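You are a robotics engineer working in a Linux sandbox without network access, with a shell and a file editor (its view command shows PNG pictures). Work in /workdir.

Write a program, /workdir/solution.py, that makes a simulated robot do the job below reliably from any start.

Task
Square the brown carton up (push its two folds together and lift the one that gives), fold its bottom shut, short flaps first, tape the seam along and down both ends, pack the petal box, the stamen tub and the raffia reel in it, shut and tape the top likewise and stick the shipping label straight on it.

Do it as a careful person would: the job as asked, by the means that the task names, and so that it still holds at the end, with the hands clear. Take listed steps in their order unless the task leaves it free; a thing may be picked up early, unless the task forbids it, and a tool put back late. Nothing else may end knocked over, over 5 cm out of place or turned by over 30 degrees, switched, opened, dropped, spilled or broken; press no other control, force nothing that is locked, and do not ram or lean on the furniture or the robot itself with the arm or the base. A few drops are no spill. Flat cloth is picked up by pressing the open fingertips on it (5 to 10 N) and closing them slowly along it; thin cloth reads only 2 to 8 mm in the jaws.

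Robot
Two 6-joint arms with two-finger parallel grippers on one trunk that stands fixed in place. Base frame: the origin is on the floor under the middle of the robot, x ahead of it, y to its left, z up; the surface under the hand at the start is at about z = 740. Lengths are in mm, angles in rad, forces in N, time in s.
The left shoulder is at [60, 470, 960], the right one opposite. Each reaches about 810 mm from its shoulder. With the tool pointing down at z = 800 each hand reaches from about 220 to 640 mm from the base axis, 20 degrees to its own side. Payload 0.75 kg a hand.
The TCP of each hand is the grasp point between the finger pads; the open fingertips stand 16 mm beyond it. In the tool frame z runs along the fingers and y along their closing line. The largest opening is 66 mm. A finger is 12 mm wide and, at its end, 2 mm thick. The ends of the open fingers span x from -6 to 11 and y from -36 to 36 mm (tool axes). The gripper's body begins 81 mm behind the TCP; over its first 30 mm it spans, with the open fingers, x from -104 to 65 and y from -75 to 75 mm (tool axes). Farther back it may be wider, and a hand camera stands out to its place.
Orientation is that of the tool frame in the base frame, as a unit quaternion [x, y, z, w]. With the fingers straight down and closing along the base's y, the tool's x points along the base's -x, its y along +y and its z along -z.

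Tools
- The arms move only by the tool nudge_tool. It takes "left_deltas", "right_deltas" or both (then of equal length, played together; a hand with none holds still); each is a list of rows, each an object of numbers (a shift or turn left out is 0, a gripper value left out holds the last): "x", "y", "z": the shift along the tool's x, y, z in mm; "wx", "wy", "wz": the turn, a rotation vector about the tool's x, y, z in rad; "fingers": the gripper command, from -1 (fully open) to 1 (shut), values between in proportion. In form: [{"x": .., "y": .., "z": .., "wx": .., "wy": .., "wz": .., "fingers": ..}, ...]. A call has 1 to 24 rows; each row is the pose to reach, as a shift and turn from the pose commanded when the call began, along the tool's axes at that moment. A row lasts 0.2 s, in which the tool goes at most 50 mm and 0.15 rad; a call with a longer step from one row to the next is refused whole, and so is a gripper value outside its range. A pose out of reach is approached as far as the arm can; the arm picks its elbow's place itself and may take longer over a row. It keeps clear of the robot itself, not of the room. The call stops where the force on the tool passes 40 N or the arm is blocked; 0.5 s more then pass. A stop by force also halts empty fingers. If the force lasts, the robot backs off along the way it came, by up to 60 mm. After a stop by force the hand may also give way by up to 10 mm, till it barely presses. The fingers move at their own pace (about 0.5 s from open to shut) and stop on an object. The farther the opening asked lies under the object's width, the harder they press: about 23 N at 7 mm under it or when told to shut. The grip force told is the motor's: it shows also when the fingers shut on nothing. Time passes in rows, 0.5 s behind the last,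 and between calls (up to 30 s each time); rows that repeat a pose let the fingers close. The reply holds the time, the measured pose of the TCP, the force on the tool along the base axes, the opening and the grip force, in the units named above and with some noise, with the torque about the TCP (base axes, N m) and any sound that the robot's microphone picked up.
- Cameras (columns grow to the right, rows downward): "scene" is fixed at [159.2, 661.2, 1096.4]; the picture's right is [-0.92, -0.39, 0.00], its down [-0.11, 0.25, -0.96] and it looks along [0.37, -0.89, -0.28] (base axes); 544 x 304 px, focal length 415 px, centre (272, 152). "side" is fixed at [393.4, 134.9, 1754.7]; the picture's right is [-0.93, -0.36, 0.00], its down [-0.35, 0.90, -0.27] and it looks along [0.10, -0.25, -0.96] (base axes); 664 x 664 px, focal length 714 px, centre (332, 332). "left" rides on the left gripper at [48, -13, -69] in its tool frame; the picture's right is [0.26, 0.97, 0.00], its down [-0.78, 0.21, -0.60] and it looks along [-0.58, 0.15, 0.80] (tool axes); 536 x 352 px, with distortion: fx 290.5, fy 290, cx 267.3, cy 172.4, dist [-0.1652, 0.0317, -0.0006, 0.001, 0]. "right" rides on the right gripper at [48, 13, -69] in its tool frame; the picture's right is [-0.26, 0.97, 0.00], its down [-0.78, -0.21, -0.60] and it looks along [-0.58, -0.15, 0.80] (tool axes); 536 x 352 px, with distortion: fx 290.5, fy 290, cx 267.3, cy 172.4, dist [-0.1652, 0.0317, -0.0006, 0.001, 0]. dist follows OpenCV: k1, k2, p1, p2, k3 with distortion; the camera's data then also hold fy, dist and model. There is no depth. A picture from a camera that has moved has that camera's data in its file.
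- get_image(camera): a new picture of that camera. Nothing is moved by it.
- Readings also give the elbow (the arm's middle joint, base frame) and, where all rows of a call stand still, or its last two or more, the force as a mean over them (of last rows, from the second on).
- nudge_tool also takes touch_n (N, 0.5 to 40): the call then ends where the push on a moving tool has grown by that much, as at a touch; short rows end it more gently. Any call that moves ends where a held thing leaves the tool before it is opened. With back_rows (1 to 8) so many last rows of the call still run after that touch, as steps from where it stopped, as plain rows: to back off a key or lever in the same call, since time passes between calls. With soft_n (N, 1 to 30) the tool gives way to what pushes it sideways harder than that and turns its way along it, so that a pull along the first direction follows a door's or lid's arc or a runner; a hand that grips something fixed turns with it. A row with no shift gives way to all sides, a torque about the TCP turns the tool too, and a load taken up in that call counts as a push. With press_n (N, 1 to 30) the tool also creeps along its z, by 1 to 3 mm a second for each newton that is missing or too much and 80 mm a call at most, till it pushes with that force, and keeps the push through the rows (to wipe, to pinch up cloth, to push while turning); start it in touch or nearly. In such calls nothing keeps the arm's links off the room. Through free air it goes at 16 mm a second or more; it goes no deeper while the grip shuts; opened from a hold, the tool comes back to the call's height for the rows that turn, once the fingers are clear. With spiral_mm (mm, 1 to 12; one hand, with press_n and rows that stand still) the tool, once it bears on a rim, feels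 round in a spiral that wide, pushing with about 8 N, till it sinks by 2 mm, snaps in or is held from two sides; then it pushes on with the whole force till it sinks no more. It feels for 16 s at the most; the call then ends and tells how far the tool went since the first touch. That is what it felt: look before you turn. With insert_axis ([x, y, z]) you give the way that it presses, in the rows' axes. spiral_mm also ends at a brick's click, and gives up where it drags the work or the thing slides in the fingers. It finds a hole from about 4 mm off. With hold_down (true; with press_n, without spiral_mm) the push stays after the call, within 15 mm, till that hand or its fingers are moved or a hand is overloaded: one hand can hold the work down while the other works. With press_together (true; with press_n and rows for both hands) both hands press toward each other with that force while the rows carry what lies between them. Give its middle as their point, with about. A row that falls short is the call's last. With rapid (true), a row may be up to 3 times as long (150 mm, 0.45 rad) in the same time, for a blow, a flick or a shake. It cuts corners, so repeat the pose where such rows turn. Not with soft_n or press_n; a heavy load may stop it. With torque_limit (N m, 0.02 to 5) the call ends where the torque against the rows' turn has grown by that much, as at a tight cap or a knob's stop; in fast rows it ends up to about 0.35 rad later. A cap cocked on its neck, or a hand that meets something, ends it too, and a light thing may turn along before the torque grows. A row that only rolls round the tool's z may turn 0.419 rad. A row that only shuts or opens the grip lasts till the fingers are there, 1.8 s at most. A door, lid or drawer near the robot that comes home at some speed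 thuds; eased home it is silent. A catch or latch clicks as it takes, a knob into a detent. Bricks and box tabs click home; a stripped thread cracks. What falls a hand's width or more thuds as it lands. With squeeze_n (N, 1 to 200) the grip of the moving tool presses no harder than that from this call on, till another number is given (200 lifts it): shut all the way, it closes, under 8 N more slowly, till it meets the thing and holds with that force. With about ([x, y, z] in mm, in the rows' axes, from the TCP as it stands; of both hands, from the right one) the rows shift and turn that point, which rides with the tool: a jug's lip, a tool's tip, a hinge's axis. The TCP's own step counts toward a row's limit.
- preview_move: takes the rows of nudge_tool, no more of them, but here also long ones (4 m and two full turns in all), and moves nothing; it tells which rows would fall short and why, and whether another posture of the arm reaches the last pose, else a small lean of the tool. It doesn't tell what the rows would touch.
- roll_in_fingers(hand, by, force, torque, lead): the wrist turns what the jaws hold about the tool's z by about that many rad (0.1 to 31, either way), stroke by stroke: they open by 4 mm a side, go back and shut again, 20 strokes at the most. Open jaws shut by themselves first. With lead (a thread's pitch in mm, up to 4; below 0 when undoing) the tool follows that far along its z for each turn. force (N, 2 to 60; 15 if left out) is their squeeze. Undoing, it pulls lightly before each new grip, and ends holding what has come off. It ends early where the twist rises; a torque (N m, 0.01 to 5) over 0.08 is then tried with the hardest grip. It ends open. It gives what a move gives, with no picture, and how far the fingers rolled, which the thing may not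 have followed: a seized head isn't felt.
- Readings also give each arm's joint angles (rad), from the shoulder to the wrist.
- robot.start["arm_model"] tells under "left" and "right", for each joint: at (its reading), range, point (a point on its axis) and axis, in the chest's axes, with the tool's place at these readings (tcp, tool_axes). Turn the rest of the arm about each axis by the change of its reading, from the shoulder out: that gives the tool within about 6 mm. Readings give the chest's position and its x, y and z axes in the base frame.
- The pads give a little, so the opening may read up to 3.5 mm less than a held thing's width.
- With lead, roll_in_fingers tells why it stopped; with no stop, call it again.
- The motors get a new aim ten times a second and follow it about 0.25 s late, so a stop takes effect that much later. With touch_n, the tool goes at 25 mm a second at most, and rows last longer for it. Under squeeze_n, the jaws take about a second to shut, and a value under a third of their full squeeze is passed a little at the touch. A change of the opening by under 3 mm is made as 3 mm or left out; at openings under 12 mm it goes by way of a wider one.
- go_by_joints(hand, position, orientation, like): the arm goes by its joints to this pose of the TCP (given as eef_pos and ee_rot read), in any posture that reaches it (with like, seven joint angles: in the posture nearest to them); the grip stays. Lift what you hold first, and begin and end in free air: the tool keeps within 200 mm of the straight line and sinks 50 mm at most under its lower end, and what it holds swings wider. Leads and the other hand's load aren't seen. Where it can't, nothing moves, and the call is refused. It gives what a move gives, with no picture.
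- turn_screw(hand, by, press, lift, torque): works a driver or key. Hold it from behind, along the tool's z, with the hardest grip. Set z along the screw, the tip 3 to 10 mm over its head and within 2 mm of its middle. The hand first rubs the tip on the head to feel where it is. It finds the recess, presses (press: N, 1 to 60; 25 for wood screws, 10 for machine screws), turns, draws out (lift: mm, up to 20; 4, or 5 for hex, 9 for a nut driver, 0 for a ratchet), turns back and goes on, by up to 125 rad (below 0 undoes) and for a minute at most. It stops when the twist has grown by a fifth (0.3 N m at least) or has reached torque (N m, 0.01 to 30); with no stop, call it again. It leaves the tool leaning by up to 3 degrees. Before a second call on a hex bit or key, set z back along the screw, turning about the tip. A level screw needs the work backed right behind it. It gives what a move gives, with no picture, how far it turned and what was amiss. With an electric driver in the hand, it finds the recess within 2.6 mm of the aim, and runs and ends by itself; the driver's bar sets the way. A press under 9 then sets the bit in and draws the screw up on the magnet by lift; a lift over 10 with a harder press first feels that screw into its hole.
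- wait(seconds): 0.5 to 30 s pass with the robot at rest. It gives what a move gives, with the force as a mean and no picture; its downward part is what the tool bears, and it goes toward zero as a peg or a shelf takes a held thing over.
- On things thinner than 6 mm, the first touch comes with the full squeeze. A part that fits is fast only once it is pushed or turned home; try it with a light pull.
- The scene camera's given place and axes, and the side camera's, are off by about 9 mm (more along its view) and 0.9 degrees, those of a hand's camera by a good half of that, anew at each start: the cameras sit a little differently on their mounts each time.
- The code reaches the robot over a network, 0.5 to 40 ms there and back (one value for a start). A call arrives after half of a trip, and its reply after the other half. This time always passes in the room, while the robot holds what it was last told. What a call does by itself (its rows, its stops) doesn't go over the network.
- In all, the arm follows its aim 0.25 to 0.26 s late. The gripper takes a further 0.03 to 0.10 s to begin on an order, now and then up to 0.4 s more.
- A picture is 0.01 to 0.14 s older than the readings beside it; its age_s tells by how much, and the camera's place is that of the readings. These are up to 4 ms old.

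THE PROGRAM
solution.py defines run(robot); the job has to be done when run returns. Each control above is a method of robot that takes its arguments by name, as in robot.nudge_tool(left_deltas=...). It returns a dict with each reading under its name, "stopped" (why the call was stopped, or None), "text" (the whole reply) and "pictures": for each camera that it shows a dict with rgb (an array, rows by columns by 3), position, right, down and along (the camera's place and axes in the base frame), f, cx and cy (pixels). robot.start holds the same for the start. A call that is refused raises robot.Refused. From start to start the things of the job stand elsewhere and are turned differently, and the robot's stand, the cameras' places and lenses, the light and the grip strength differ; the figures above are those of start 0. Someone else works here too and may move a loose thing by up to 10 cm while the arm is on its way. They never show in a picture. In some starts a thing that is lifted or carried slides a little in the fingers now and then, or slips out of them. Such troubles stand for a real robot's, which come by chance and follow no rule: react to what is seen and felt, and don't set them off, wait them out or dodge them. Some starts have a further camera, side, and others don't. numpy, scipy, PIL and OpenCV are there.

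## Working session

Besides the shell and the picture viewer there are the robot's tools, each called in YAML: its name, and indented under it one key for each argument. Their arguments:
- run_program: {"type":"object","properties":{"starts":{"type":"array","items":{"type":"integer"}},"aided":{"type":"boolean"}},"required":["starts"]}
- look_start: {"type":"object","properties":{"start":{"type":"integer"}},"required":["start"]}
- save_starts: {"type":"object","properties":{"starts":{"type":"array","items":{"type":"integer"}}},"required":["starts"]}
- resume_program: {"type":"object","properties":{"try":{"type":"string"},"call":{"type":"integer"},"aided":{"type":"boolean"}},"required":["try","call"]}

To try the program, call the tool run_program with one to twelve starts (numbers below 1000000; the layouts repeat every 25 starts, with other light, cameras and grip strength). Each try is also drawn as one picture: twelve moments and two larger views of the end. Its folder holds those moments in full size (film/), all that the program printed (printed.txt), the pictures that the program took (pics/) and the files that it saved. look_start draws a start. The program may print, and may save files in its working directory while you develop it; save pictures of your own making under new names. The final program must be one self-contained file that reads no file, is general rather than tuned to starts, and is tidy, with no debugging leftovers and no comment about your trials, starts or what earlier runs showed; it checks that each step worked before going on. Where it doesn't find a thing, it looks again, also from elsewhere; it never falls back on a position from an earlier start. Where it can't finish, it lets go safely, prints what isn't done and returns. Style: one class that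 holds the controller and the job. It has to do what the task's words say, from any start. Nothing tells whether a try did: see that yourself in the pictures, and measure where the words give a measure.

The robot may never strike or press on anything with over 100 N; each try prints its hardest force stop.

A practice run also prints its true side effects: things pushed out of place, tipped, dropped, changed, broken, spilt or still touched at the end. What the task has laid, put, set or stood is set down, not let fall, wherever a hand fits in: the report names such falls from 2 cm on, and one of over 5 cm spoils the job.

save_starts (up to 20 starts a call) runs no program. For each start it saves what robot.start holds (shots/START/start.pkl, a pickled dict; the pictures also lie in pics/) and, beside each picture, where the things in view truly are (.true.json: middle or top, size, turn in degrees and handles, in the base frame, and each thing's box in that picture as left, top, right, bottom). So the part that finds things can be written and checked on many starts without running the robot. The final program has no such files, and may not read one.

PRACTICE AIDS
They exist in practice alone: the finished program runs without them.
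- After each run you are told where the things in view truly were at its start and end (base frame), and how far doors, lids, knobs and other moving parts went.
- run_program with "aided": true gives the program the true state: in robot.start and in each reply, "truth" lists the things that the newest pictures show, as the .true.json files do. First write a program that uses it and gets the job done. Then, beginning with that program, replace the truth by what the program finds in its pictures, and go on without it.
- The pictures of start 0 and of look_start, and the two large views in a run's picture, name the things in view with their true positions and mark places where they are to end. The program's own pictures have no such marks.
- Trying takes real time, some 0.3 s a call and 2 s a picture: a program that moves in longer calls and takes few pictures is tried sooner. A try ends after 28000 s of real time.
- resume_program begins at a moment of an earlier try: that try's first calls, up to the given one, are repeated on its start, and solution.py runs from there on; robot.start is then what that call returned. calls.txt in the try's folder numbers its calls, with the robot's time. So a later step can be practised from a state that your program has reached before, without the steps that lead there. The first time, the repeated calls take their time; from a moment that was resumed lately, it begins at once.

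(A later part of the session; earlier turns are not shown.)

```bash
cd /workdir && cat dev/job/b_core.py
```

```text
# ---------------------------------------------------------------- the controller and the job

# Joint offsets, shoulder shift, camera shift and camera turn: how far each may be off.
ERROR_SPREAD = np.r_[vec(25, 10, 10, 60, 50, 50) * 1e-3, [10.0] * 3, [5.0] * 3, [0.009] * 3]
# Camera places and spins that show those errors best.
SURVEY = {'right': [(420, -210, 1060, 10), (210, -160, 1060, 20), (230, -210, 1100, -80), (500, -500, 1050, -110),
                    (270, -420, 1040, -100), (260, -480, 1020, 90), (350, -30, 1050, -170), (530, -160, 1060, 180)],
          'left': [(220, -20, 1030, -30), (350, -70, 1060, 170), (500, 180, 1030, -110), (220, 60, 1020, 20),
                   (210, 60, 1090, 50), (470, 30, 1050, 60), (540, 140, 1080, 150), (250, 190, 1270, 120)]}
PARK = {'left': vec(300, 330, 1110), 'right': vec(300, -540, 1110)}
USUAL = vec(0, 0, 1, 0, 1, 0)
SEAM, TURNED = -20.0, 65.0
PLATFORM = np.array([(0, 0, 0, 185, 600, 0, TABLE + 95)])
FOLD_REACH, CLEAR_HEIGHT = 670.0, 1030.0
LONG_FLAP, SHORT_FLAP = {'right': 4, 'left': 6}, {1: 5, -1: 7}
# In the frame of the lying tape gun: from the table under its roll, x toward the roller.
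GUN_GRIP, ROLLER, ROLLER_RADIUS, GUN_WEIGHT = vec(-92, -27.3, 27), vec(98, -61, 31), 11.5, 4.5
GUN = np.array([drum(0, 0, 53, 7, 54), block((-198, -37, 16), (-62, -17.5, 46)),
                block((-1, -59, 7), (1, 59, 54)) @ rz(29).T + (65, -17, 0), drum(*ROLLER[:2], ROLLER_RADIUS, 7, 54)])
# Upright prisms round the gun and the label feeder: place, turn, half length, half width, rounding and height.
FIXTURES = {'tape gun': [(0, 0, 0, 0, 0, 53, 58), (-130, -27, 0, 68, 10, 0, 46), (78, -20, 20, 18, 52, 0, 54)],
            'label': [(14, 0, 0, 72, 60, 0, 76)]}
GUN_IN_HAND = frame([-cos(55), 0, -sin(55)], [-sin(55), 0, cos(55)])
# Each thing's colour, its solids, and the upright prism round it: half length, half width, rounding and height.
THINGS = {'raffia reel': ('card', np.array([drum(0, 0, 24, 0, 3), drum(0, 0, 19, 3, 48), drum(0, 0, 24, 48, 51)]), (0, 0, 24, 51)),
          'stamen tub': ('white', np.array([drum(0, 0, 26.5, 0, 58)]), (0, 0, 26.5, 58)),
          'petal box': ('pink', np.array([block((-60, -26, 0), (60, 26, 40))]), (60, 26, 0, 40)),
          'label': ('white', np.array([block((-57, -38, 74.5), (57, 38, 75.5))]), (57, 38, 0, 75)),
          'tape gun': ('warm', GUN, (0, 0, 53, 54))}
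GOODS = ('raffia reel', 'stamen tub', 'petal box')
# Where each of the goods goes: along the seam, across it, and the right hand's azimuth and tilts.
SLOTS = {'raffia reel': (75, 33, 48, (33,)), 'stamen tub': (74, -33, -42, (34,)), 'petal box': (-22, 0, 0, (8, 16, 0))}
GRIP_HEIGHT = {'raffia reel': 39.0, 'stamen tub': 41.0, 'petal box': 28.0}
LABEL_PLACE = vec(-15, 42, CARD / 2)
LEFT_TILTS = (15, 30, 0, 45, -20)
SCANS = {'left': [(-60, 170), (-60, 370), (80, 370), (80, 190)], 'right': [(0, -330), (0, -480), (110, -400)]}
HAND_BALLS = np.array([(x, side * y, z, radius) for side in (-1, 1) for x, y, z, radius in (
    (2, 35, 10, 7), (0, 38, -10, 9), (-2, 43, -35, 14), (-4, 48, -60, 19), (-2, 56, -92, 24), (-2, 20, -92, 24), (47, 13, -80, 25))]
    + [(-45, 0, -103, 26), (-82, 0, -103, 28), (0, 0, -130, 34), (0, 0, -170, 34), (0, 0, -205, 34)], float)
BOX_VIEWS = {'left': [vec(-150, 190, 360), vec(10, 320, 270)], 'right': [vec(-140, -130, 370), vec(30, -300, 280)]}


class CartonPacker:
    """Holds the arms' controller, the vision and the steps of the job."""

    def __init__(self, robot):
        self.robot = robot
        self.reading = dict(robot.start)
        self.error = {hand: np.zeros(15) for hand in HANDS}
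        self.slack = {hand: np.zeros(6) for hand in HANDS}
        self.push = {hand: np.zeros(3) for hand in HANDS}
        self.grip = {hand: OPEN for hand in HANDS}
        self.table_tone = {hand: vec(-0.07, 0.0) for hand in HANDS}
        self.joints, self.aim, self.command, self.pinch, self.things = {}, {}, {}, {}, {}
        self.loose, self.edge = list(GOODS), 0.0
        self.lying, self.box, self.rim = np.zeros(4), None, TABLE + FLAP + 2 * HINGE[0]
        self.gun_home, self.gun_at_home = None, True
        self.anchor(*HANDS)

    # ------------------------------------------------------------ moving

    def call(self, name, **arguments):
        try:
            reply = getattr(self.robot, name)(**arguments)
        except self.robot.Refused as why:
            raise RuntimeError(f'the robot refused a move ({why})') from why
        self.reading.update(reply)
        return reply

    def read_joints(self, hand):
        return np.delete(np.asarray(self.reading[hand + '_joint angles'], float), 2)

    def place_of(self, hand, q):
        p, R = forward(hand, q)
        return p + self.error[hand][6:9], R

    def pose(self, hand):
        """Where the tool truly is."""
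        return self.place_of(hand, self.read_joints(hand) + self.error[hand][:6])

    def force(self, hand):
        return np.asarray(self.reading[hand + '_wrist_force'], float)

    def opening(self, hand):
        return self.reading[hand + '_gripper_width']

    def holds(self, hand, thinnest=15.0):
        return self.grip[hand] == SHUT and self.opening(hand) > thinnest

    def heard(self, sound):
        return any(line.startswith('heard') and sound in line for line in self.reading['text'].splitlines())

    def solve(self, hand, p, R, near=None, margin=0.01):
        """The true joint angles for a pose; None if it is out of reach."""
        q = inverse(hand, p - self.error[hand][6:9], R, self.joints[hand] if near is None else near)
        if q is not None:
            read = q - self.error[hand][:6]
            if (read > LOWEST + margin).all() and (read < HIGHEST - margin).all():
                return q
        return None

    def ease(self, hand, poses, near):
        """How far (rad) a way through poses keeps from the joints' limits, a straight wrist and the robot's own body."""
        least, q = np.inf, near
        for (p0, R0, *_), (p1, R1, *_) in zip(poses, poses[1:] or poses):
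            for share in np.linspace(0, 1, 6):
                p, R = p0 + share * (p1 - p0), R0 @ rotmat(share * rotvec(R0.T @ R1))
                before, q = q, self.solve(hand, p, R, q)
                if q is None or (least < np.inf and np.abs(q - before).max() > 1.5):
                    return -1.0
                wrist = p - HAND_LENGTH * R[:, 2]
                least = min(least, (q - LOWEST).min(), (HIGHEST - q).min(), abs(q[4]), q[2] - 0.35,
                            max(wrist[0] - 50, abs(wrist[1]) - 100) / 150)
        return least

    def easiest(self, hand, ways, enough=0.4):
        """The first of several ways that the arm follows with ease, else the best, and the posture to begin it in."""
        best = (0.0, None, None)
        for way in ways:
            for near in (USUAL, USUAL * vec(1, 1, 1, 1, -1, 1) + vec(0, 0, 0, 1, 0, -1), USUAL * vec(1, 1, 1, 1, -1, 1) - vec(0, 0, 0, 1, 0, -1)):
                ease = min(self.ease(hand, way, near), enough)
                if ease > best[0]:
                    best = ease, way, self.solve(hand, *way[0][:2], near)
                if ease == enough:
                    return best[1:]
        if best[1] is None:
            raise RuntimeError(f'a place is out of the {hand} arm\'s reach')
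        return best[1:]

    def order(self, hand, q, slack):
        """The joint command under which the arm comes to rest at the true angles q."""
        asked = q - self.error[hand][:6] + FRICTION_BAND * slack - droop(hand, q, self.push[hand])
        return np.clip(asked, LOWEST + 0.003, HIGHEST - 0.003)

    def anchor(self, *hands):
        """Takes the measured pose of a hand in free air as its aim, which clears any drift."""
        for hand in hands:
            self.joints[hand] = self.read_joints(hand) + self.error[hand][:6]
            self.aim[hand] = self.pose(hand)
            self.command[hand] = forward(hand, self.order(hand, self.joints[hand], self.slack[hand]))

    def detour(self, hand, goal):
        """Joint stations to a goal; the arm rears on its way if the hand would pass close over something."""
        start, prisms = self.joints[hand], self.prisms()

        def room(q):
            p, R = self.place_of(hand, q)
            load = [(*(p + 15 * R[:, 2]), 35)] * self.holds(hand)
            return self.room(np.vstack([self.arm_balls(hand, p, R), *load]), prisms)

        enough = min(30, room(start) - 3, room(goal) - 3)
        for rear in (0, 0.15, 0.3, 0.45):
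            middle = (start + goal) / 2 - vec(0, rear, 0, 0, 0, 0)
            if min(map(room, np.r_[np.linspace(start, middle, 7), np.linspace(middle, goal, 7)])) >= enough:
                break
        return [middle, goal] if rear else [goal]

    def travel(self, hand, p, R, near=USUAL):
        """Goes through free air by the joints."""
        goal = self.solve(hand, p, R, near)
        if goal is None:
            raise RuntimeError(f'a place is out of the {hand} arm\'s reach')
        for q in self.detour(hand, goal):
            slack = np.clip((q - self.joints[hand]) / 0.004, -1, 1)
            asked = self.order(hand, q, slack)
            place, axes = forward(hand, asked)
            reply = self.call('go_by_joints', hand=hand, position=place.tolist(), like=np.insert(asked, 2, 0).tolist(),
                              orientation=Rotation.from_matrix(axes).as_quat().tolist())
            self.joints[hand], self.aim[hand], self.command[hand], self.slack[hand] = q, self.place_of(hand, q), (place, axes), slack
            self.check_stop(reply, hand)

    def within_reach(self, hand, p, R):
        """A pose in free air, drawn toward the shoulder as far as it takes to keep the elbow bent."""
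        out = p - HAND_LENGTH * R[:, 2] - SHOULDER[hand]
        excess = np.hypot(*out[:2]) - np.sqrt(max(REACH ** 2 - out[2] ** 2, 0))
        return p - max(excess, 0) * unit(out * (1, 1, 0)), R

    def hover(self, hand, p, R, height):
        """Travels to a height over a pose."""
        self.travel(hand, *self.within_reach(hand, vec(*p[:2], height), R))

    def park(self, *hands):
        for hand in hands:
            self.travel(hand, PARK[hand], DOWN)

    def stations(self, hand, state, goal, count):
        """The states of one arm, row by row, on its way to a waypoint: joint angles, or (place, axes, grip)."""
        (p0, R0), q0 = state['aim'], state['joints']
        for k in range(1, count + 1):
            if isinstance(goal, np.ndarray):
                q, grip = q0 + (goal - q0) * k / count, state['grip']
                aim = self.place_of(hand, q)
            else:
                p, R, grip = goal
                aim = p0 + (p - p0) * k / count, R0 @ rotmat(rotvec(R0.T @ R) * k / count)
                q = self.solve(hand, *aim, state['joints'])
                if q is None:
                    raise RuntimeError(f'a place is out of the {hand} arm\'s reach')
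            slack = np.clip(state['slack'] + (q - state['joints']) / 0.004, -1, 1)
            state = dict(aim=aim, joints=q, slack=slack, grip=grip, command=forward(hand, self.order(hand, q, slack)))
            yield state

    def rows(self, ways, step, turn):
        """Cuts the hands' waypoints, which they pass together, into rows that the robot accepts."""
        rows = [{hand: {key: getattr(self, key)[hand] for key in ('aim', 'joints', 'slack', 'grip', 'command')} for hand in ways}]
        for index in range(max(map(len, ways.values()))):
            goals, count = {}, 1.0
            for hand, way in ways.items():
                state, goal = rows[-1][hand], way[index] if index < len(way) else ()
                if isinstance(goal, np.ndarray):
                    count = max(count, np.abs(goal - state['joints']).max() / 0.08 * 35 / step)
                else:
                    kept = (*state['aim'], state['grip'])
                    goal = [old if new is None else new for new, old in zip((*goal, None, None, None), kept)]
                    count = max(count, np.linalg.norm(goal[0] - kept[0]) / step,
                                np.degrees(np.linalg.norm(rotvec(kept[1].T @ goal[1]))) / turn)
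                goals[hand] = goal
            count = int(np.ceil(count - 1e-9))
            for states in zip(*[self.stations(hand, rows[-1][hand], goals[hand], count) for hand in ways]):
                last, jumps = rows[-1], {}
                for hand, state in zip(ways, states):
                    (p0, R0), (p1, R1) = last[hand]['command'], state['command']
                    jumps[hand] = p0, R0, p1 - p0, rotvec(R0.T @ R1)
                parts = 1 + int(max(max(np.linalg.norm(d) / 49, np.linalg.norm(w) / 0.148) for _, _, d, w in jumps.values()))
                rows += [{hand: {**state, 'command': (p + d * k / parts, R @ rotmat(w * k / parts))}
                          for (hand, (p, R, d, w)), state in zip(jumps.items(), states)} for k in range(1, parts + 1)]
        return rows[1:]

    def move(self, left=None, right=None, step=35.0, turn=7.0, **options):
        """Moves one or both hands through waypoints; a thing that parts from fingers that aren't shut is no reason to stop."""
        ways = {hand: way if isinstance(way, list) else [way] for hand, way in zip(HANDS, (left, right)) if way is not None}
        rows = self.rows(ways, step, turn)
        while rows:
            deltas = {}
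            for hand in ways:
                p0, R0 = self.command[hand]
                deltas[hand + '_deltas'] = [
                    dict(zip(('x', 'y', 'z', 'wx', 'wy', 'wz', 'fingers'), map(float, (
                        *(row[hand]['command'][0] - p0) @ R0, *rotvec(R0.T @ row[hand]['command'][1]), row[hand]['grip']))))
                    for row in rows[:24]]
            reply = self.call('nudge_tool', **deltas, **options)
            parted = re.search(r'row (\d+) \((\w+) hand\): the held thing left', reply['text'])
            harmless = parted and rows[int(parted[1]) - 1][parted[2]]['grip'] != SHUT
            done = max(int(parted[1]) - 1, 1) if harmless else 24
            for hand in ways:
                for key, value in rows[:done][-1][hand].items():
                    getattr(self, key)[hand] = value
                if harmless:
                    self.command[hand] = forward(hand, self.read_joints(hand))
            if not harmless:
                self.check_stop(reply, *ways)
            del rows[:done]

    def check_stop(self, reply, *hands):
        if reply['stopped'] or 'out of reach' in reply['text']:
            for hand in hands:
                self.slack[hand], self.push[hand] = np.zeros(6), np.zeros(3)
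            self.anchor(*hands)
            raise RuntimeError('an arm was stopped on its way')

    def both(self, way, **options):
        self.move(**{hand: [poses[hand] for poses in way] for hand in HANDS}, **options)

    def set_grip(self, hand, grip, squeeze=FIRM):
        if grip != self.grip[hand]:
            self.move(**{hand: [(None, None, grip)] * 3}, squeeze_n=squeeze)
< truncated lines 269-280 >
...fingers, then up."""
        self.push[hand] = np.zeros(3)
        p, R = self.aim[hand]
        p = p - distance * R[:, 2]
        self.move(**{hand: [(None, None, grip)] * (0 if grip is None else 3) + [(p, R), self.within_reach(hand, p + rise * UP, R)]}, step=20)
        self.anchor(hand)

    def let_go(self, *hands):
        """After a mishap: sets down what the hands hold and takes them away."""
        for hand in hands:
            self.push[hand] = np.zeros(3)
            self.anchor(hand)
            with contextlib.suppress(RuntimeError):
                if hand == 'right' and self.holds(hand) and not self.holds(hand, 35):
                    self.move(right=(self.aim[hand][0] + 40 * UP,))
                    self.return_gun()
                elif self.holds(hand, 1):
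                    self.lower(hand, self.aim[hand][0][2] - TABLE, 8)
            with contextlib.suppress(RuntimeError):
                self.back_off(hand, 75, jaws(min(self.opening(hand) + 30, 66)), max(CLEAR_HEIGHT - self.aim[hand][0][2], 20))
        for hand in hands:
            with contextlib.suppress(RuntimeError):
                self.park(hand)

    def recover(self, why, *hands):
        print(f'Trying again because {why}.')
        log('MISHAP', why, [f.name for f in traceback.extract_tb(why.__traceback__)[1:]])
        self.probe()
        self.let_go(*hands)

    def persist(self, step, look=None, tries=3):
        """Runs a step; after a mishap the hands let go, there is a new look, and it is begun again."""
        for _ in range(tries - 1):
            try:
                return step()
            except RuntimeError as why:
                self.recover(why, *HANDS)
                if look:
                    look()
        return step()

    # ------------------------------------------------------------ seeing

    def view(self, hand):
        """A picture of a hand's camera, freed of distortion, as brightness and two colour ratios."""
        picture = self.call('get_image', camera=hand)['pictures'][hand]
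        lens = np.array([[picture['f'], 0, picture['cx']], [0, picture['fy'], picture['cy']], [0, 0, 1]])
        ideal = np.array([[FOCAL, 0, CENTRE[0]], [0, FOCAL, CENTRE[1]], [0, 0, 1]])
        grid = cv2.initUndistortRectifyMap(lens, np.asarray(picture['dist']), None, ideal, CANVAS, cv2.CV_32FC1)
        rgb = cv2.remap(cv2.GaussianBlur(picture['rgb'].astype(np.float32), (0, 0), 0.7), *grid, cv2.INTER_LINEAR)
        free = np.ones(CANVAS[::-1], np.float32)
        for wedge in FINGERS:
            cv2.fillPoly(free, [np.array(wedge, np.int32)], 0)
        free = free[:, ::int(-MIRROR[hand])] * (cv2.remap(np.ones(picture['rgb'].shape[:2], np.float32), *grid, cv2.INTER_LINEAR) > 0.99)
        light, logs = rgb.mean(2), np.log(rgb + 4)
        q = self.read_joints(hand)
        p, R = forward(hand, q)
        axes = np.column_stack([picture['right'], picture['down'], picture['along']])
        return dict(hand=hand, joints=q, mount=((picture['position'] - p) @ R, R.T @ axes), light=light,
                    tone=logs[..., ::2] - logs[..., 1:2], free=free)

    def camera(self, view, error=None):
        """The true place and axes of the camera that took a view."""
        error = self.error[view['hand']] if error is None else error
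        p, R = forward(view['hand'], view['joints'] + error[:6])
        return p + error[6:9] + R @ (view['mount'][0] + error[9:12]), R @ view['mount'][1] @ rotmat(error[12:15])

    def aim_camera(self, hand, place, target, spin):
        """The tool pose that has the camera at a place with the target in the gap between the fingers."""
        R = frame(target - place, [-sin(spin), cos(spin), 0]) @ rx(-10) @ CAMERA_AXES[hand].T
        return place - R @ CAMERA_PLACE[hand], R

    def look_from(self, hand, place, target):
        """Takes a view from a place, with the hand spun as little as its reach allows."""
        for nearer, spin in itertools.product(range(0, 300, 30), sorted(range(-90, 91, 15), key=abs)):
            at = place + nearer * unit(SHOULDER[hand] - place)
            pose = self.aim_camera(hand, at, target, heading(place - SHOULDER[hand]) + spin)
            if self.ease(hand, [pose], USUAL) > 0.1:
                break
        self.set_grip(hand, OPEN)
        self.travel(hand, *pose)
        self.call('wait', seconds=0.5)
        return self.view(hand)

    def learn_table_tone(self, views):
        """Takes the table's colour as the reference for a camera, which cancels its colour cast."""
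        hand, tones = views[0]['hand'], []
        for view in views:
            x, y, _ = np.moveaxis(unproject(self.camera(view), GRID, TABLE), -1, 0)
            tone, light = view['tone'][::4, ::4], view['light'][::4, ::4]
            tones.append(tone[(view['free'][::4, ::4] > 0) & (light > 45) & (light < 140) & (x > 380) & (x < 680)
                              & (y > -650) & (y < 400) & (np.abs(tone - (-0.07, 0)).max(2) < 0.18)])
        self.table_tone[hand] = np.median(np.concatenate(tones), 0)

    def shows(self, view, colour):
        """Per pixel, from 0 to 1, how much it has the colour of a thing."""
        red, blue = np.moveaxis(view['tone'] - self.table_tone[view['hand']], -1, 0)
        card = np.clip(np.minimum((red - blue) / 0.66, -blue / 0.3), 0, 1)
        if colour == 'table':
            return (np.hypot(red, blue) < 0.08).astype(np.float32)
        warm = {'card': card, 'warm': (red - blue) / 0.8, 'vivid': red - blue - 0.35}
        if colour in warm:
            return np.clip(warm[colour], 0, 1).astype(np.float32)
        table = (np.hypot(red, blue) < 0.05) & (view['light'] > 35) & (view['light'] < 160) & (view['free'] > 0)
        bright = view['light'] / (np.median(view['light'][table]) if table.any() else 90) - 1.2
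        pale, pink = np.clip(np.minimum(bright, 2 - 2.5 * card), 0, 1), np.clip(np.minimum(red + blue - 0.07, red - 0.07) / 0.12, 0, 1)
        return (np.maximum(pink, 0.75 * pale) if colour == 'pink' else pale * (1 - pink)).astype(np.float32)

    def clear(self, view, colour):
        """The pixels that are free of the fingers and light enough to tell a colour by."""
        return view['free'] * (view['light'] > (30 if colour in ('white', 'pink', 'table') else 8))

    def on_floor(self, camera, pixels):
        """Which pixels look past the table's near edge at the floor, which has the colour of card."""
        return unproject(camera, pixels, TABLE)[..., 0] < self.edge

    def fit(self, views, colour, scene, guess, spread, reaches):
        """Fits the outline of a model to the views; `scene(x)` gives its solids and the cameras.

        Returns the parameters, and how many outline points lie on an edge and how many don't.
        """
        guess, spread, size = np.asarray(guess, float), np.asarray(spread, float), len(guess)
        maps, x = [(self.shows(view, colour), self.clear(view, colour)) for view in views], np.zeros(size)
        for reach in reaches:
            solids, cameras = scene(guess + x * spread)
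            sights, misses, in_view = [], [], 0
            for camera, (inside, clear) in zip(cameras, maps):
                marks = outline(camera, solids)
                if len(marks):
                    pixels = locate(camera, solids, marks)
                    offsets = find_edges(inside, clear, pixels, marks[:, 3:], reach)
                    beyond = pixels + 4 * marks[:, 3:]
                    in_view += np.sum((sample(clear, beyond[:, None])[:, 0] > 0.99) & (np.isfinite(offsets) | ~self.on_floor(camera, beyond)))
                    marks = marks[np.isfinite(offsets)]
                    misses += list(offsets[np.isfinite(offsets)])
                sights.append(marks)

            def across(at):
                solids, cameras = scene(guess + at * spread)
                return np.concatenate([(locate(camera, solids, marks) * marks[:, 3:]).sum(1) for camera, marks in zip(cameras, sights)])

            here, misses, change = across(x), np.array(misses), np.zeros(size)
            slope = np.column_stack([(across(x + 0.01 * e) - here) / 0.01 for e in np.eye(size)])
            for scale in (0.6, 0.4, 0.3, 0.2, 0.2):
                weight = 0.5 / (1 + ((misses - slope @ change) / max(scale * reach, 0.8)) ** 2) ** 2 / max(reach / 6, 1)
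                normal = slope.T * weight @ slope + np.eye(size)
                change = np.linalg.solve(normal, slope.T * weight @ misses - x)
            x = x + change
        hits = int(np.sum(np.abs(misses - slope @ change) < 2.5))
        return guess + x * spread, hits, max(in_view - hits, 0)

    def match(self, views, colour, model, guesses, spread):
        """Slides and turns a model till it covers the colour best, then fits its outline."""
        cameras = [self.camera(view) for view in views]
        evidence = [((2 * self.shows(view, colour) - 1) * self.clear(view, colour))[::4, ::4] for view in views]
        for seen, camera in zip(evidence, cameras):
            seen[self.on_floor(camera, GRID) & (seen > 0)] = 0

        def cover(x):
            solids = model(x)
            return sum(seen[silhouette(camera, solids)].sum() for seen, camera in zip(evidence, cameras))

        def climb(x):
            for strides in np.multiply.outer((1.5, 0.7, 0.3), np.diag(spread)[:3]):
                for _ in range(8):
                    x, before = max([x, *(x + strides), *(x - strides)], key=cover), x
                    if x is before:
                        break
            return x

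        guesses = np.array(guesses, float, ndmin=2)
        fits = [self.fit(views, colour, lambda at: (model(at), cameras), x, spread, (25, 18, 12, 8, 5, 4))
                for x in (max(map(climb, guesses), key=cover), max(guesses, key=cover))]
        x, hits, misses = max(fits, key=lambda fit: fit[1] - fit[2] / 2)
        log('  seen', colour, x, hits, misses)
        return x, hits, misses

    def measure(self, views, colour, model, guesses, spread, least=0.6):
        """The parameters of a model that matches the views; None if its outline has under `least` hits for a miss."""
        x, hits, misses = self.match(views, colour, model, guesses, spread)
        return x if hits > least * misses and hits > 15 else None

    def unmoved(self, hands, colour, model, last, spread):
        """A last look from where the hands are; tells whether a thing is still where it was measured."""
        at = self.measure([self.view(hand) for hand in hands], colour, model, last, spread)
        log(' last look', colour, None if at is None else at - last)
        return at is not None and np.linalg.norm((at - last)[:2]) < 14 and abs(at[2] - last[2]) < 5

    def plan_view(self, views, colour, height):
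        """The views laid onto a level plane: a grid of places, and the colour's share there (nan where unseen)."""
        grid = np.stack([*np.meshgrid(np.arange(150, 800, CELL), np.arange(-800, 600, CELL), indexing='ij')], -1)
        points = np.concatenate([grid, np.full_like(grid[..., :1], height)], -1)
        total, count = 0, 0
        for view in views:
            pixels = project(self.camera(view), points)
            seen = sample(self.clear(view, colour), pixels) > 0.99
            total, count = total + seen * sample(self.shows(view, colour), pixels), count + seen
        return grid, np.where(count > 0, total / np.maximum(count, 1), np.nan)

    def spot(self, views, colour, solids, height, yaws, where):
        """The place and turn, among those `where` allows, at which a shape has its colour with none round it, and how well."""
        grid, share = self.plan_view(views, colour, TABLE + height)
        evidence, best = np.nan_to_num(2 * share - 1).astype(np.float32), (-np.inf,)
        reach = int(np.hypot(solids[..., 0], solids[..., 1]).max() / CELL) + 8
        for yaw in yaws:
            inside = np.zeros((2 * reach + 1,) * 2, np.uint8)
            for corners in np.round(16 * ((solids @ rz(yaw).T)[..., 1::-1] / CELL + reach)).astype(np.int32):
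                cv2.fillConvexPoly(inside, cv2.convexHull(corners), 1, shift=4)
            ring = cv2.dilate(inside, cv2.getStructuringElement(cv2.MORPH_ELLIPSE, (11, 11))) - inside
            score = cv2.filter2D(evidence, -1, (inside / inside.sum() - ring / ring.sum()).astype(np.float32) / 2, borderType=cv2.BORDER_CONSTANT)
            score[~where(*np.moveaxis(grid, -1, 0))] = -np.inf
            if score.max() > best[0]:
                best = score.max(), np.r_[grid.reshape(-1, 2)[score.argmax()], yaw]
        return best[::-1]

    def spot_flat_carton(self, views):
        half = vec(HINGE[0] + FLAP, (LENGTH + WIDTH) / 2, 0)
        (x, y, yaw), _ = self.spot(views, 'card', block(-half, half)[None], 10, range(-45, 46, 5), lambda x, y: x > 330)
        return vec(x, y, yaw) + rz(yaw)[:, 1] * WIDTH / 2

    def calibrate(self):
        """Finds the flat carton and, from many views of it, each arm's joint offsets and camera mount."""
        self.park('left')
        views = []
        for place in (vec(250, -150, 1200), vec(250, -350, 1200)):
            self.travel('right', *self.aim_camera('right', place, vec(480, place[1], TABLE), 0))
            views.append(self.view('right'))
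        self.learn_table_tone(views)
        rough = self.spot_flat_carton(views)
        middle, _ = lying_pose(*rough, 2)
        for hand, stations in SURVEY.items():
            for *place, spin in stations:
                pose = self.aim_camera(hand, vec(*place), middle, spin)
                if self.ease(hand, [pose], USUAL) > 0.05:
                    self.travel(hand, *pose)
                    self.call('wait', seconds=0.5)
                    views.append(self.view(hand))
            self.park(hand)
            self.learn_table_tone([view for view in views if view['hand'] == hand])
        self.learn_errors(views, rough)
        self.find_edge(views)

    def find_edge(self, views):
        """Finds the table's near edge, which runs along y."""
        grid, share = self.plan_view(views, 'table', TABLE)
        table = np.nan_to_num(share[:75, 75:275]).mean(1)
        self.edge = grid[4 + np.convolve(table, [1, 1, 1, 1, -1, -1, -1, -1], 'valid').argmax(), 0, 0]
        log('edge', self.edge)

    def learn_errors(self, views, rough):
        def scene(x):
            errors = dict(zip(HANDS, (x[:15], x[15:30])))
            return lying_solids((*x[30:], 2)), [self.camera(view, errors[view['hand']]) for view in views]

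        x, hits, misses = self.fit(views, 'card', scene, np.r_[np.zeros(30), rough], np.r_[ERROR_SPREAD, ERROR_SPREAD, 50, 50, 10],
                                   (50, 50, 35, 25, 16, 10, 6, 4, 3, 3))
        self.error = dict(zip(HANDS, (x[:15], x[15:30])))
        self.anchor(*HANDS)
        self.lying = np.r_[x[30:], 2.0]
        log('calibrated', self.lying, hits, misses)
        if hits < misses:
            raise RuntimeError('the flat carton is not to be found')
```

```bash
cd /workdir && cat dev/job/e_close.py dev/job/j_job.py; cat dev/wrap.py
```

```text
    # ------------------------------------------------------------ folding an end shut

    def on_box(self, place, R, grip=None):
        """A waypoint given in the carton's frame: from the middle of its rim, x along the seam."""
        turn = rz(self.box[2])
        return vec(*self.box[:2], self.rim) + turn @ place, turn @ R, grip

    def bear(self, hand, force):
        """Has the hand's next moves exert a force, given in the carton's frame."""
        self.push[hand] = rz(self.box[2]) @ force

    def hinge(self, hand):
        """The middle of the hinge of the long flap on a hand's side."""
        return -MIRROR[hand] * vec(WIDTH * cos(self.box[3]), WIDTH * sin(self.box[3]) + CARD, 0) / 2

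    def square_frame(self, hand):
        """Sets the carton's frame to where it will be once it has come square behind the wall that a hand holds."""
        before = self.hinge(hand)
        self.box[3] = 90
        self.box[:2] += (rz(self.box[2]) @ (before - self.hinge(hand)))[:2]

    def flap_pinch(self, hand, angle, back=0.0, grip=None):
        """The pose that holds the long flap on a hand's side while it is folded in by an angle."""
        turn, (place, R) = rx(-MIRROR[hand] * angle), self.pinch[hand]
        return self.on_box(self.hinge(hand) + turn @ (place - back * R[:, 2]), turn @ R, grip)

    def take_flap(self, hand, along, height, R):
        """Pinches the long flap on a hand's side."""
        for _ in range(3):
            self.find_box(hand)
            self.pinch[hand] = vec(along, 0, height), R
            angle = self.box[LONG_FLAP[hand]]
            p, axes, _ = self.flap_pinch(hand, angle, 65)
            self.hover(hand, p, axes, self.rim + 190)
            self.settle(2, **{hand: (p, axes, jaws(44))})
            self.move(**{hand: self.flap_pinch(hand, angle)}, step=12)
            self.set_grip(hand, SHUT)
            if self.holds(hand, 1):
                return
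            self.back_off(hand, 65, jaws(44), 90)
        raise RuntimeError('a long flap is not to be had')

    def on_short_flap(self, end, angle, across, R, gap=3.0):
        """Shut fingers on the far (1) or near (-1) short flap; they follow its arc and then go straight down.

        Returns the waypoint and the force that it takes.
        """
        inward, radius = vec(-end * cos(angle), 0, -sin(angle)), min(68, 58 / max(sin(angle), 0.1))
        place = vec(end * (END - radius * sin(angle)), across, radius * cos(angle) - CARD) - (gap + CARD / 2) * inward
        return self.on_box(*by_tip(place, R), SHUT), (1 + max(angle, 0) / 25) * inward

    def press_short_flap(self, hand, end, last, stance):
        """Folds a short flap in with a fingertip; `stance(angle)` tells where across it and with what axes.

        The other hand holds its long flap aside till the short one is past, and then against it, which squares the carton.
        """
        start, other = self.box[SHORT_FLAP[end]], OTHER[hand]

        def guide(angle):
            self.box[LONG_FLAP[other]] = np.interp(angle, (20, 40), (-5, 3))
            return {other: self.flap_pinch(other, self.box[LONG_FLAP[other]])}

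        self.move(**guide(start), step=6)
        (p, R, _), _ = self.on_short_flap(end, start, *stance(start), 30)
        self.hover(hand, p, R, self.rim + 170)
        self.settle(2, **{hand: (p, R, SHUT)})
        for angle in np.linspace(last, start + 8, int((last - start) / 15) + 1)[::-1]:
            waypoint, force = self.on_short_flap(end, angle, *stance(angle))
            self.bear(hand, force)
            self.move(**{hand: waypoint}, **guide(angle), step=8)
            self.probe()

    def crease(self, end, across, R):
        """The left hand folds a short flap well in, so that it stays half down."""
        self.press_short_flap('left', end, 102, lambda angle: (across, R))
        self.push['left'] = np.zeros(3)
        way = [self.on_short_flap(end, angle, across, R, gap)[0] for angle, gap in ((75, 3), (50, 3), (35, 15))]
        p, R, _ = way[-1]
        self.move(left=way + [(p - 70 * R[:, 2] + 70 * UP, R)], step=20)
        self.anchor('left')
        self.box[SHORT_FLAP[end]] = 48

    def hold_far_flap(self):
        """The right hand draws the far short flap over and keeps it down."""
        def stance(angle):
            share = np.clip((angle - 10) / 50, 0, 1)
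            return 18 * share - 30, tool(90, 30 - 25 * share)

        self.press_short_flap('right', 1, 96, stance)

    def astride(self, y, z, roll, finger, opening=66.0, x=-74.0):
        """The left hand astride its long flap from the near end, by its inner (-1) or outer (1) fingertip."""
        R = tool(-5, 63, roll)
        place = vec(x, y, z) + (finger + 1) / 2 * opening * R[0, 1] * vec(1, 0, 0)
        return self.on_box(*by_tip(place, R, finger * (opening / 2 + 1)), jaws(opening))

    def on_long_flap(self, side, along, angle, R, gap=3.0):
        """Shut fingers on the outer face of the left (1) or right (-1) long flap."""
        place = vec(along, side * SIDE, 0) + rx(side * angle) @ vec(0, side * (CARD / 2 + gap), 68 - angle / 10)
        return self.on_box(*by_tip(place, R), SHUT)

    def press_long_flap(self, side, along, R, *stations):
        """The right hand folds a long flap in, through stations of angle and force."""
        for angle, force in stations:
            self.bear('right', -force * vec(0, side * cos(angle), sin(angle)))
            self.move(right=self.on_long_flap(side, along, angle, R), step=8)
            self.probe()

    def check_flat(self, hand):
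        if self.pose(hand)[0][2] > self.aim[hand][0][2] + 12:
            raise RuntimeError('a long flap does not go down')

    def lean_left_flap(self):
        """The left hand's inner finger keeps the near flap down while the outer one leans the long flap over it."""
        self.set_grip('left', OPEN)
        for y, z, roll, opening, x, force in ((40, 56, 0, 66, -74, 0), (36, 25, 0, 66, -80, 3), (30, 1, 0, 66, -90, 8),
                                              (26, -3, 35, 66, -92, 13), (24, -4, 62, 66, -92, 16), (24, -4, 72, 56, -92, 16),
                                              (24, -4, 76, 45, -92, 16), (24, -4, 78, 34, -92, 16), (24, -4, 78, 23, -92, 15)):
            self.bear('left', -force * UP)
            self.move(left=self.astride(y, z, roll, -1, opening, x), step=8, turn=5)
        self.probe()

    def flatten_left_flap(self):
        """The right hand takes the leaning flap over and presses it flat; the left one then holds it and its wall."""
        p, R = self.aim['right']
        self.push['right'] = np.zeros(3)
        self.move(right=(p + 65 * UP, R), step=15)
        self.settle(2, right=self.on_long_flap(1, 30, 68, R, 22))
        self.press_long_flap(1, 30, R, (68, 4))
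        self.push['left'] = np.zeros(3)
        self.move(left=[self.astride(24, 4, 78, -1, 32, -92), self.astride(24, 14, 78, -1, 32, -132)], step=8)
        self.probe()
        self.press_long_flap(1, 30, R, (80, 7), (90, 14))
        self.check_flat('right')
        self.move(left=[self.astride(30, 45, 70, -1, 50, -125), self.astride(42, 45, -20, -1, 66, -80)], step=20)
        self.settle(2, left=self.astride(42, 14, -20, -1))
        self.move(left=self.astride(32, 13, -20, -1), step=6)
        self.probe()
        self.bear('left', -16 * UP)
        self.move(left=self.astride(32, 6, -20, -1), step=4)
        self.probe()
        self.back_off('right', 0, None, 150)

    def fold_right_flap(self):
        """The right hand pushes its long flap over, against the left hand's outer finger behind the other wall."""
        R = tool(90, 40)
        p, axes, _ = self.on_long_flap(-1, -42, self.box[LONG_FLAP['right']], R, 25)
        self.move(right=(p + (self.rim + 150 - p[2]) * UP, axes))
        self.settle(2, right=(p, axes))
        self.press_long_flap(-1, -42, R, (15, 2), (40, 3), (65, 6), (82, 9), (90, 13))
        self.check_flat('right')

    def span_seam(self):
        """The left hand opens across the seam and holds both long flaps down."""
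        self.bear('left', -14 * UP)
        self.move(left=[self.astride(28, 6, 4, -1, opening) for opening in (66, 55, 44, 33, 22, 11, 0, 0)]
                  + [self.astride(30, 6, -8, 1, opening) for opening in (0, 11, 22, 33, 44, 56, 56)], turn=5)
        self.probe()
        self.bear('left', -24 * UP)
        self.move(left=self.astride(29, 6, 0, 1, 56), turn=4)
        self.back_off('right', 0, None, 150)
        self.check_flat('left')
        self.box[4:] = 90

    def stiffen(self):
        """Creases the short flap at the blunt corner, which keeps the tube square from then on."""
        if not self.holds('right', 1):
            self.carry_box(self.standing_place(), TURNED)
        else:
            self.note_pinch()
        self.square_frame('right')
        self.crease(1, -66, tool(230, 58))
        self.box[3] = 80
        self.note_pinch()

    def fold_shut(self):
        """Folds the short flaps and then the long ones; the left hand ends holding the seam down."""
        self.carry_box(self.work, SEAM)
        self.square_frame('right')
        self.crease(-1, -58, tool(-35, 48))
        self.take_flap('left', -88, 62, tool(0, 62))
        self.box[LONG_FLAP['right']] = -3
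        self.back_off('right', 70, jaws(30), 60)
        self.square_frame('left')
        self.hold_far_flap()
        self.lean_left_flap()
        self.flatten_left_flap()
        self.fold_right_flap()
        self.span_seam()
        self.probe()

    # ------------------------------------------------------------ the job

    def steps(self):
        """The job's steps, each with its parts."""
        def again(step, look=None):
            return functools.partial(self.persist, step, look)

        return [('find the things', [again(self.calibrate), again(self.survey), again(self.clear_goods, self.find_goods)]),
                ('square the carton up', [again(self.square, self.find_tube)]),
                ('fold its bottom shut', [again(self.stand_up, self.find_fallen_tube), again(self.stiffen), again(self.fold_shut)]),
                ('tape its bottom', [self.tape]),
                ('pack the goods', [self.turn_over, self.pack]),
                ('fold its top shut', [again(self.fold_shut)]),
                ('tape its top', [self.tape]),
                ('stick the label on', [again(self.label)])]

    def do_job(self):
        steps = self.steps()
        try:
            while steps:
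                for part in steps[0][1]:
                    part()
                steps.pop(0)
        except RuntimeError as why:
            self.let_go(*HANDS)
            print(f'Stopped because {why}. Not done: {", ".join(name for name, _ in steps)}.')


# ======================================================== dev wrapper (not in the final program)
import pickle, builtins, traceback, os, time
np.set_printoptions(precision=1, suppress=True, linewidth=170)
def log(*a):
    with open('out.txt','a') as f: builtins.print(*a,file=f)
def I(v): return ','.join(str(int(round(x))) for x in np.ravel(v))
class Dev(CartonPacker):
    verbose=False
    def __init__(s,robot):
        s.n=0; s.truth={}; s.has=list(robot.start['pictures']); s.note(robot.start); CartonPacker.__init__(s,robot)
    def note(s,r):
        for t in r.get('truth',[]): s.truth[t['name']]=t; t['n']=s.n
    def save(s):
        d={k:v for k,v in s.__dict__.items() if k not in('robot','reading')}; d['reading']={k:v for k,v in s.reading.items() if k!='pictures'}
        pickle.dump(d,open(f'state{s.n}.pkl','wb'))
    def call(s,name,**kw):
        r=CartonPacker.call(s,name,**kw); s.n+=1; s.note(r)
        extra=[l for l in r['text'].split('\n') if l and not l.startswith(('left_','right_','chest','time_s','stops so far','taken')) and 'allow a turn' not in l]
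        if extra: log('  TEXT',s.n,[l[:150] for l in extra])
        return r
    def show(s,hands=HANDS,more=''):
        o=f'[{s.n}]'
        for h in hands:
            p,R=s.pose(h); o+=f" {h[0]} p={I(p)} e={I(p-s.aim[h][0])} F={I(s.force(h))}"+(f" w={s.opening(h):.1f}" if s.reading[h+'_gripper_force']>1 and s.opening(h)>0.5 else '')
        log(o,more)
    def move(s,left=None,right=None,**kw):
        try: CartonPacker.move(s,left,right,**kw)
        except RuntimeError: s.show(); raise
        s.save()
        if s.verbose: s.show([h for h,w in zip(HANDS,(left,right)) if w is not None])
    def travel(s,*a,**k):
        CartonPacker.travel(s,*a,**k); s.save()
    def view(s,hand):
        v=CartonPacker.view(s,hand); v['n']=s.n; s.save()
        pickle.dump(dict(reading=s.reading,error=s.error,tone=s.table_tone,truth=s.truth),open(f'view{s.n}.pkl','wb'))
        return v
    def look(s,cam,name=None):
        pic=s.call('get_image',camera=cam)['pictures'][cam]; s.save()
        if name: cv2.imwrite(f'{name}.png',pic['rgb'][:,:,::-1])
    def angles(s):
        T={k[13:]:t for k,t in s.truth.items() if k.startswith('brown carton') and t.get('n',0)>=s.n-2}
        g=lambda n:(f"{T[n]['now']:.0f}" if n in T else '?')
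        w=[T[k]['now'] if k!='back wall' else 180-T[k]['now'] for k in('left wall','right wall','back wall') if k in T]
        t=T.get('')
        return ' '.join(['w',I(w[:1]),'B',*[g(k+' bottom flap') for k in ('front','back','left','right')],'T',*[g(k+' top flap') for k in ('front','back','left','right')],f"({I(t['centre'])} {t['yaw']:.0f} {t['tilt']})" if t else ''])
def resume(robot,run,n):
    import glob
    d=Dev.__new__(Dev); d.__dict__.update(pickle.load(open(glob.glob(f'/workdir/runs/{run}*/state{n}.pkl')[0],'rb'))); d.robot=robot
    return d
def run(robot):
    try: main(robot)
    except Exception as e: log('TRACE',repr(e),*[f'\n   {f.name}: {f.line[:110]}' for f in traceback.extract_tb(e.__traceback__)[1:] if f.name not in('move','rows','stations','call','travel')][-4:])
def _probe(s,name=None,cam='side'):
    s.look(cam if cam in s.has else 'scene',name or f'p{s.n}'); s.show(HANDS,s.angles())
Dev.probe=_probe; Dev.has=('scene','side')
def true_gun(s):
    t=s.truth['red tape gun']; return vec(*(vec(*t['centre'][:2])+rz(t['yaw'])[:2,:2]@(44,14.7)-s.offset),t['yaw'])
def _gun(s):
    t=s.truth['red tape gun']; p,R=s.pose('right'); o=np.r_[s.offset,0]
    h=(vec(*t['handles'][0])-o-p)@R@GUN_IN_HAND; v=(vec(*t['centre'])-t['handles'][0])@R@GUN_IN_HAND
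    tw=heading(v)-np.degrees(np.arctan2(18,94)); pv=np.degrees(np.arctan2(-v[2],v[0])); rol=h+ry(pv)@rz(tw)@vec(236,-31,0)
    w=(p+R@GUN_IN_HAND@rol-vec(*s.box[:2],s.rim))@rz(s.box[2])
    return f"t={s.reading['time_s']:.0f} gun h={I(h-vec(-46,-5.4,2))} tw={tw:.0f} pv={pv:.0f} roller={I(w)}"+('' if t.get('n',0)>=s.n-1 else ' STALE')
def _gprobe(s,cam='side'):
    s.look(cam if cam in s.has else 'scene',f'p{s.n}'); s.show(HANDS,_gun(s)+' '+s.angles().split('T')[1])
Dev.gprobe=_gprobe; Dev.offset=vec(-2.2,-2.8)

def brief(s):
    """truth of what is in the newest pictures, against what the program believes"""
    o=s.angles()
    for n in list(GOODS)+['shipping label','red tape gun']:
        t=s.truth.get(n)
        if t and t.get('n',0)>=s.n-2: o+=f" | {n.split()[-1]} {I(t['centre'])} {t['yaw']:.0f}"+(f" tilt {t['tilt']}" if t['tilt'] else '')
    return o
def whole(d,first=0,last=99,quiet=True):
    if quiet: Dev.probe=Dev.gprobe=lambda s,*a,**k:None
    for k,step in enumerate(f for _,fs in d.steps() for f in fs):
        if first<=k<=last:
            try: step()
            finally:
                n=d.n; d.save(); d.look('side' if 'side' in d.has else 'scene',f'p{n}'); log(f"== {k} {(step.args[0] if hasattr(step,'args') else step).__name__} [{n}] t={d.reading['time_s']:.0f}",brief(d))
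```

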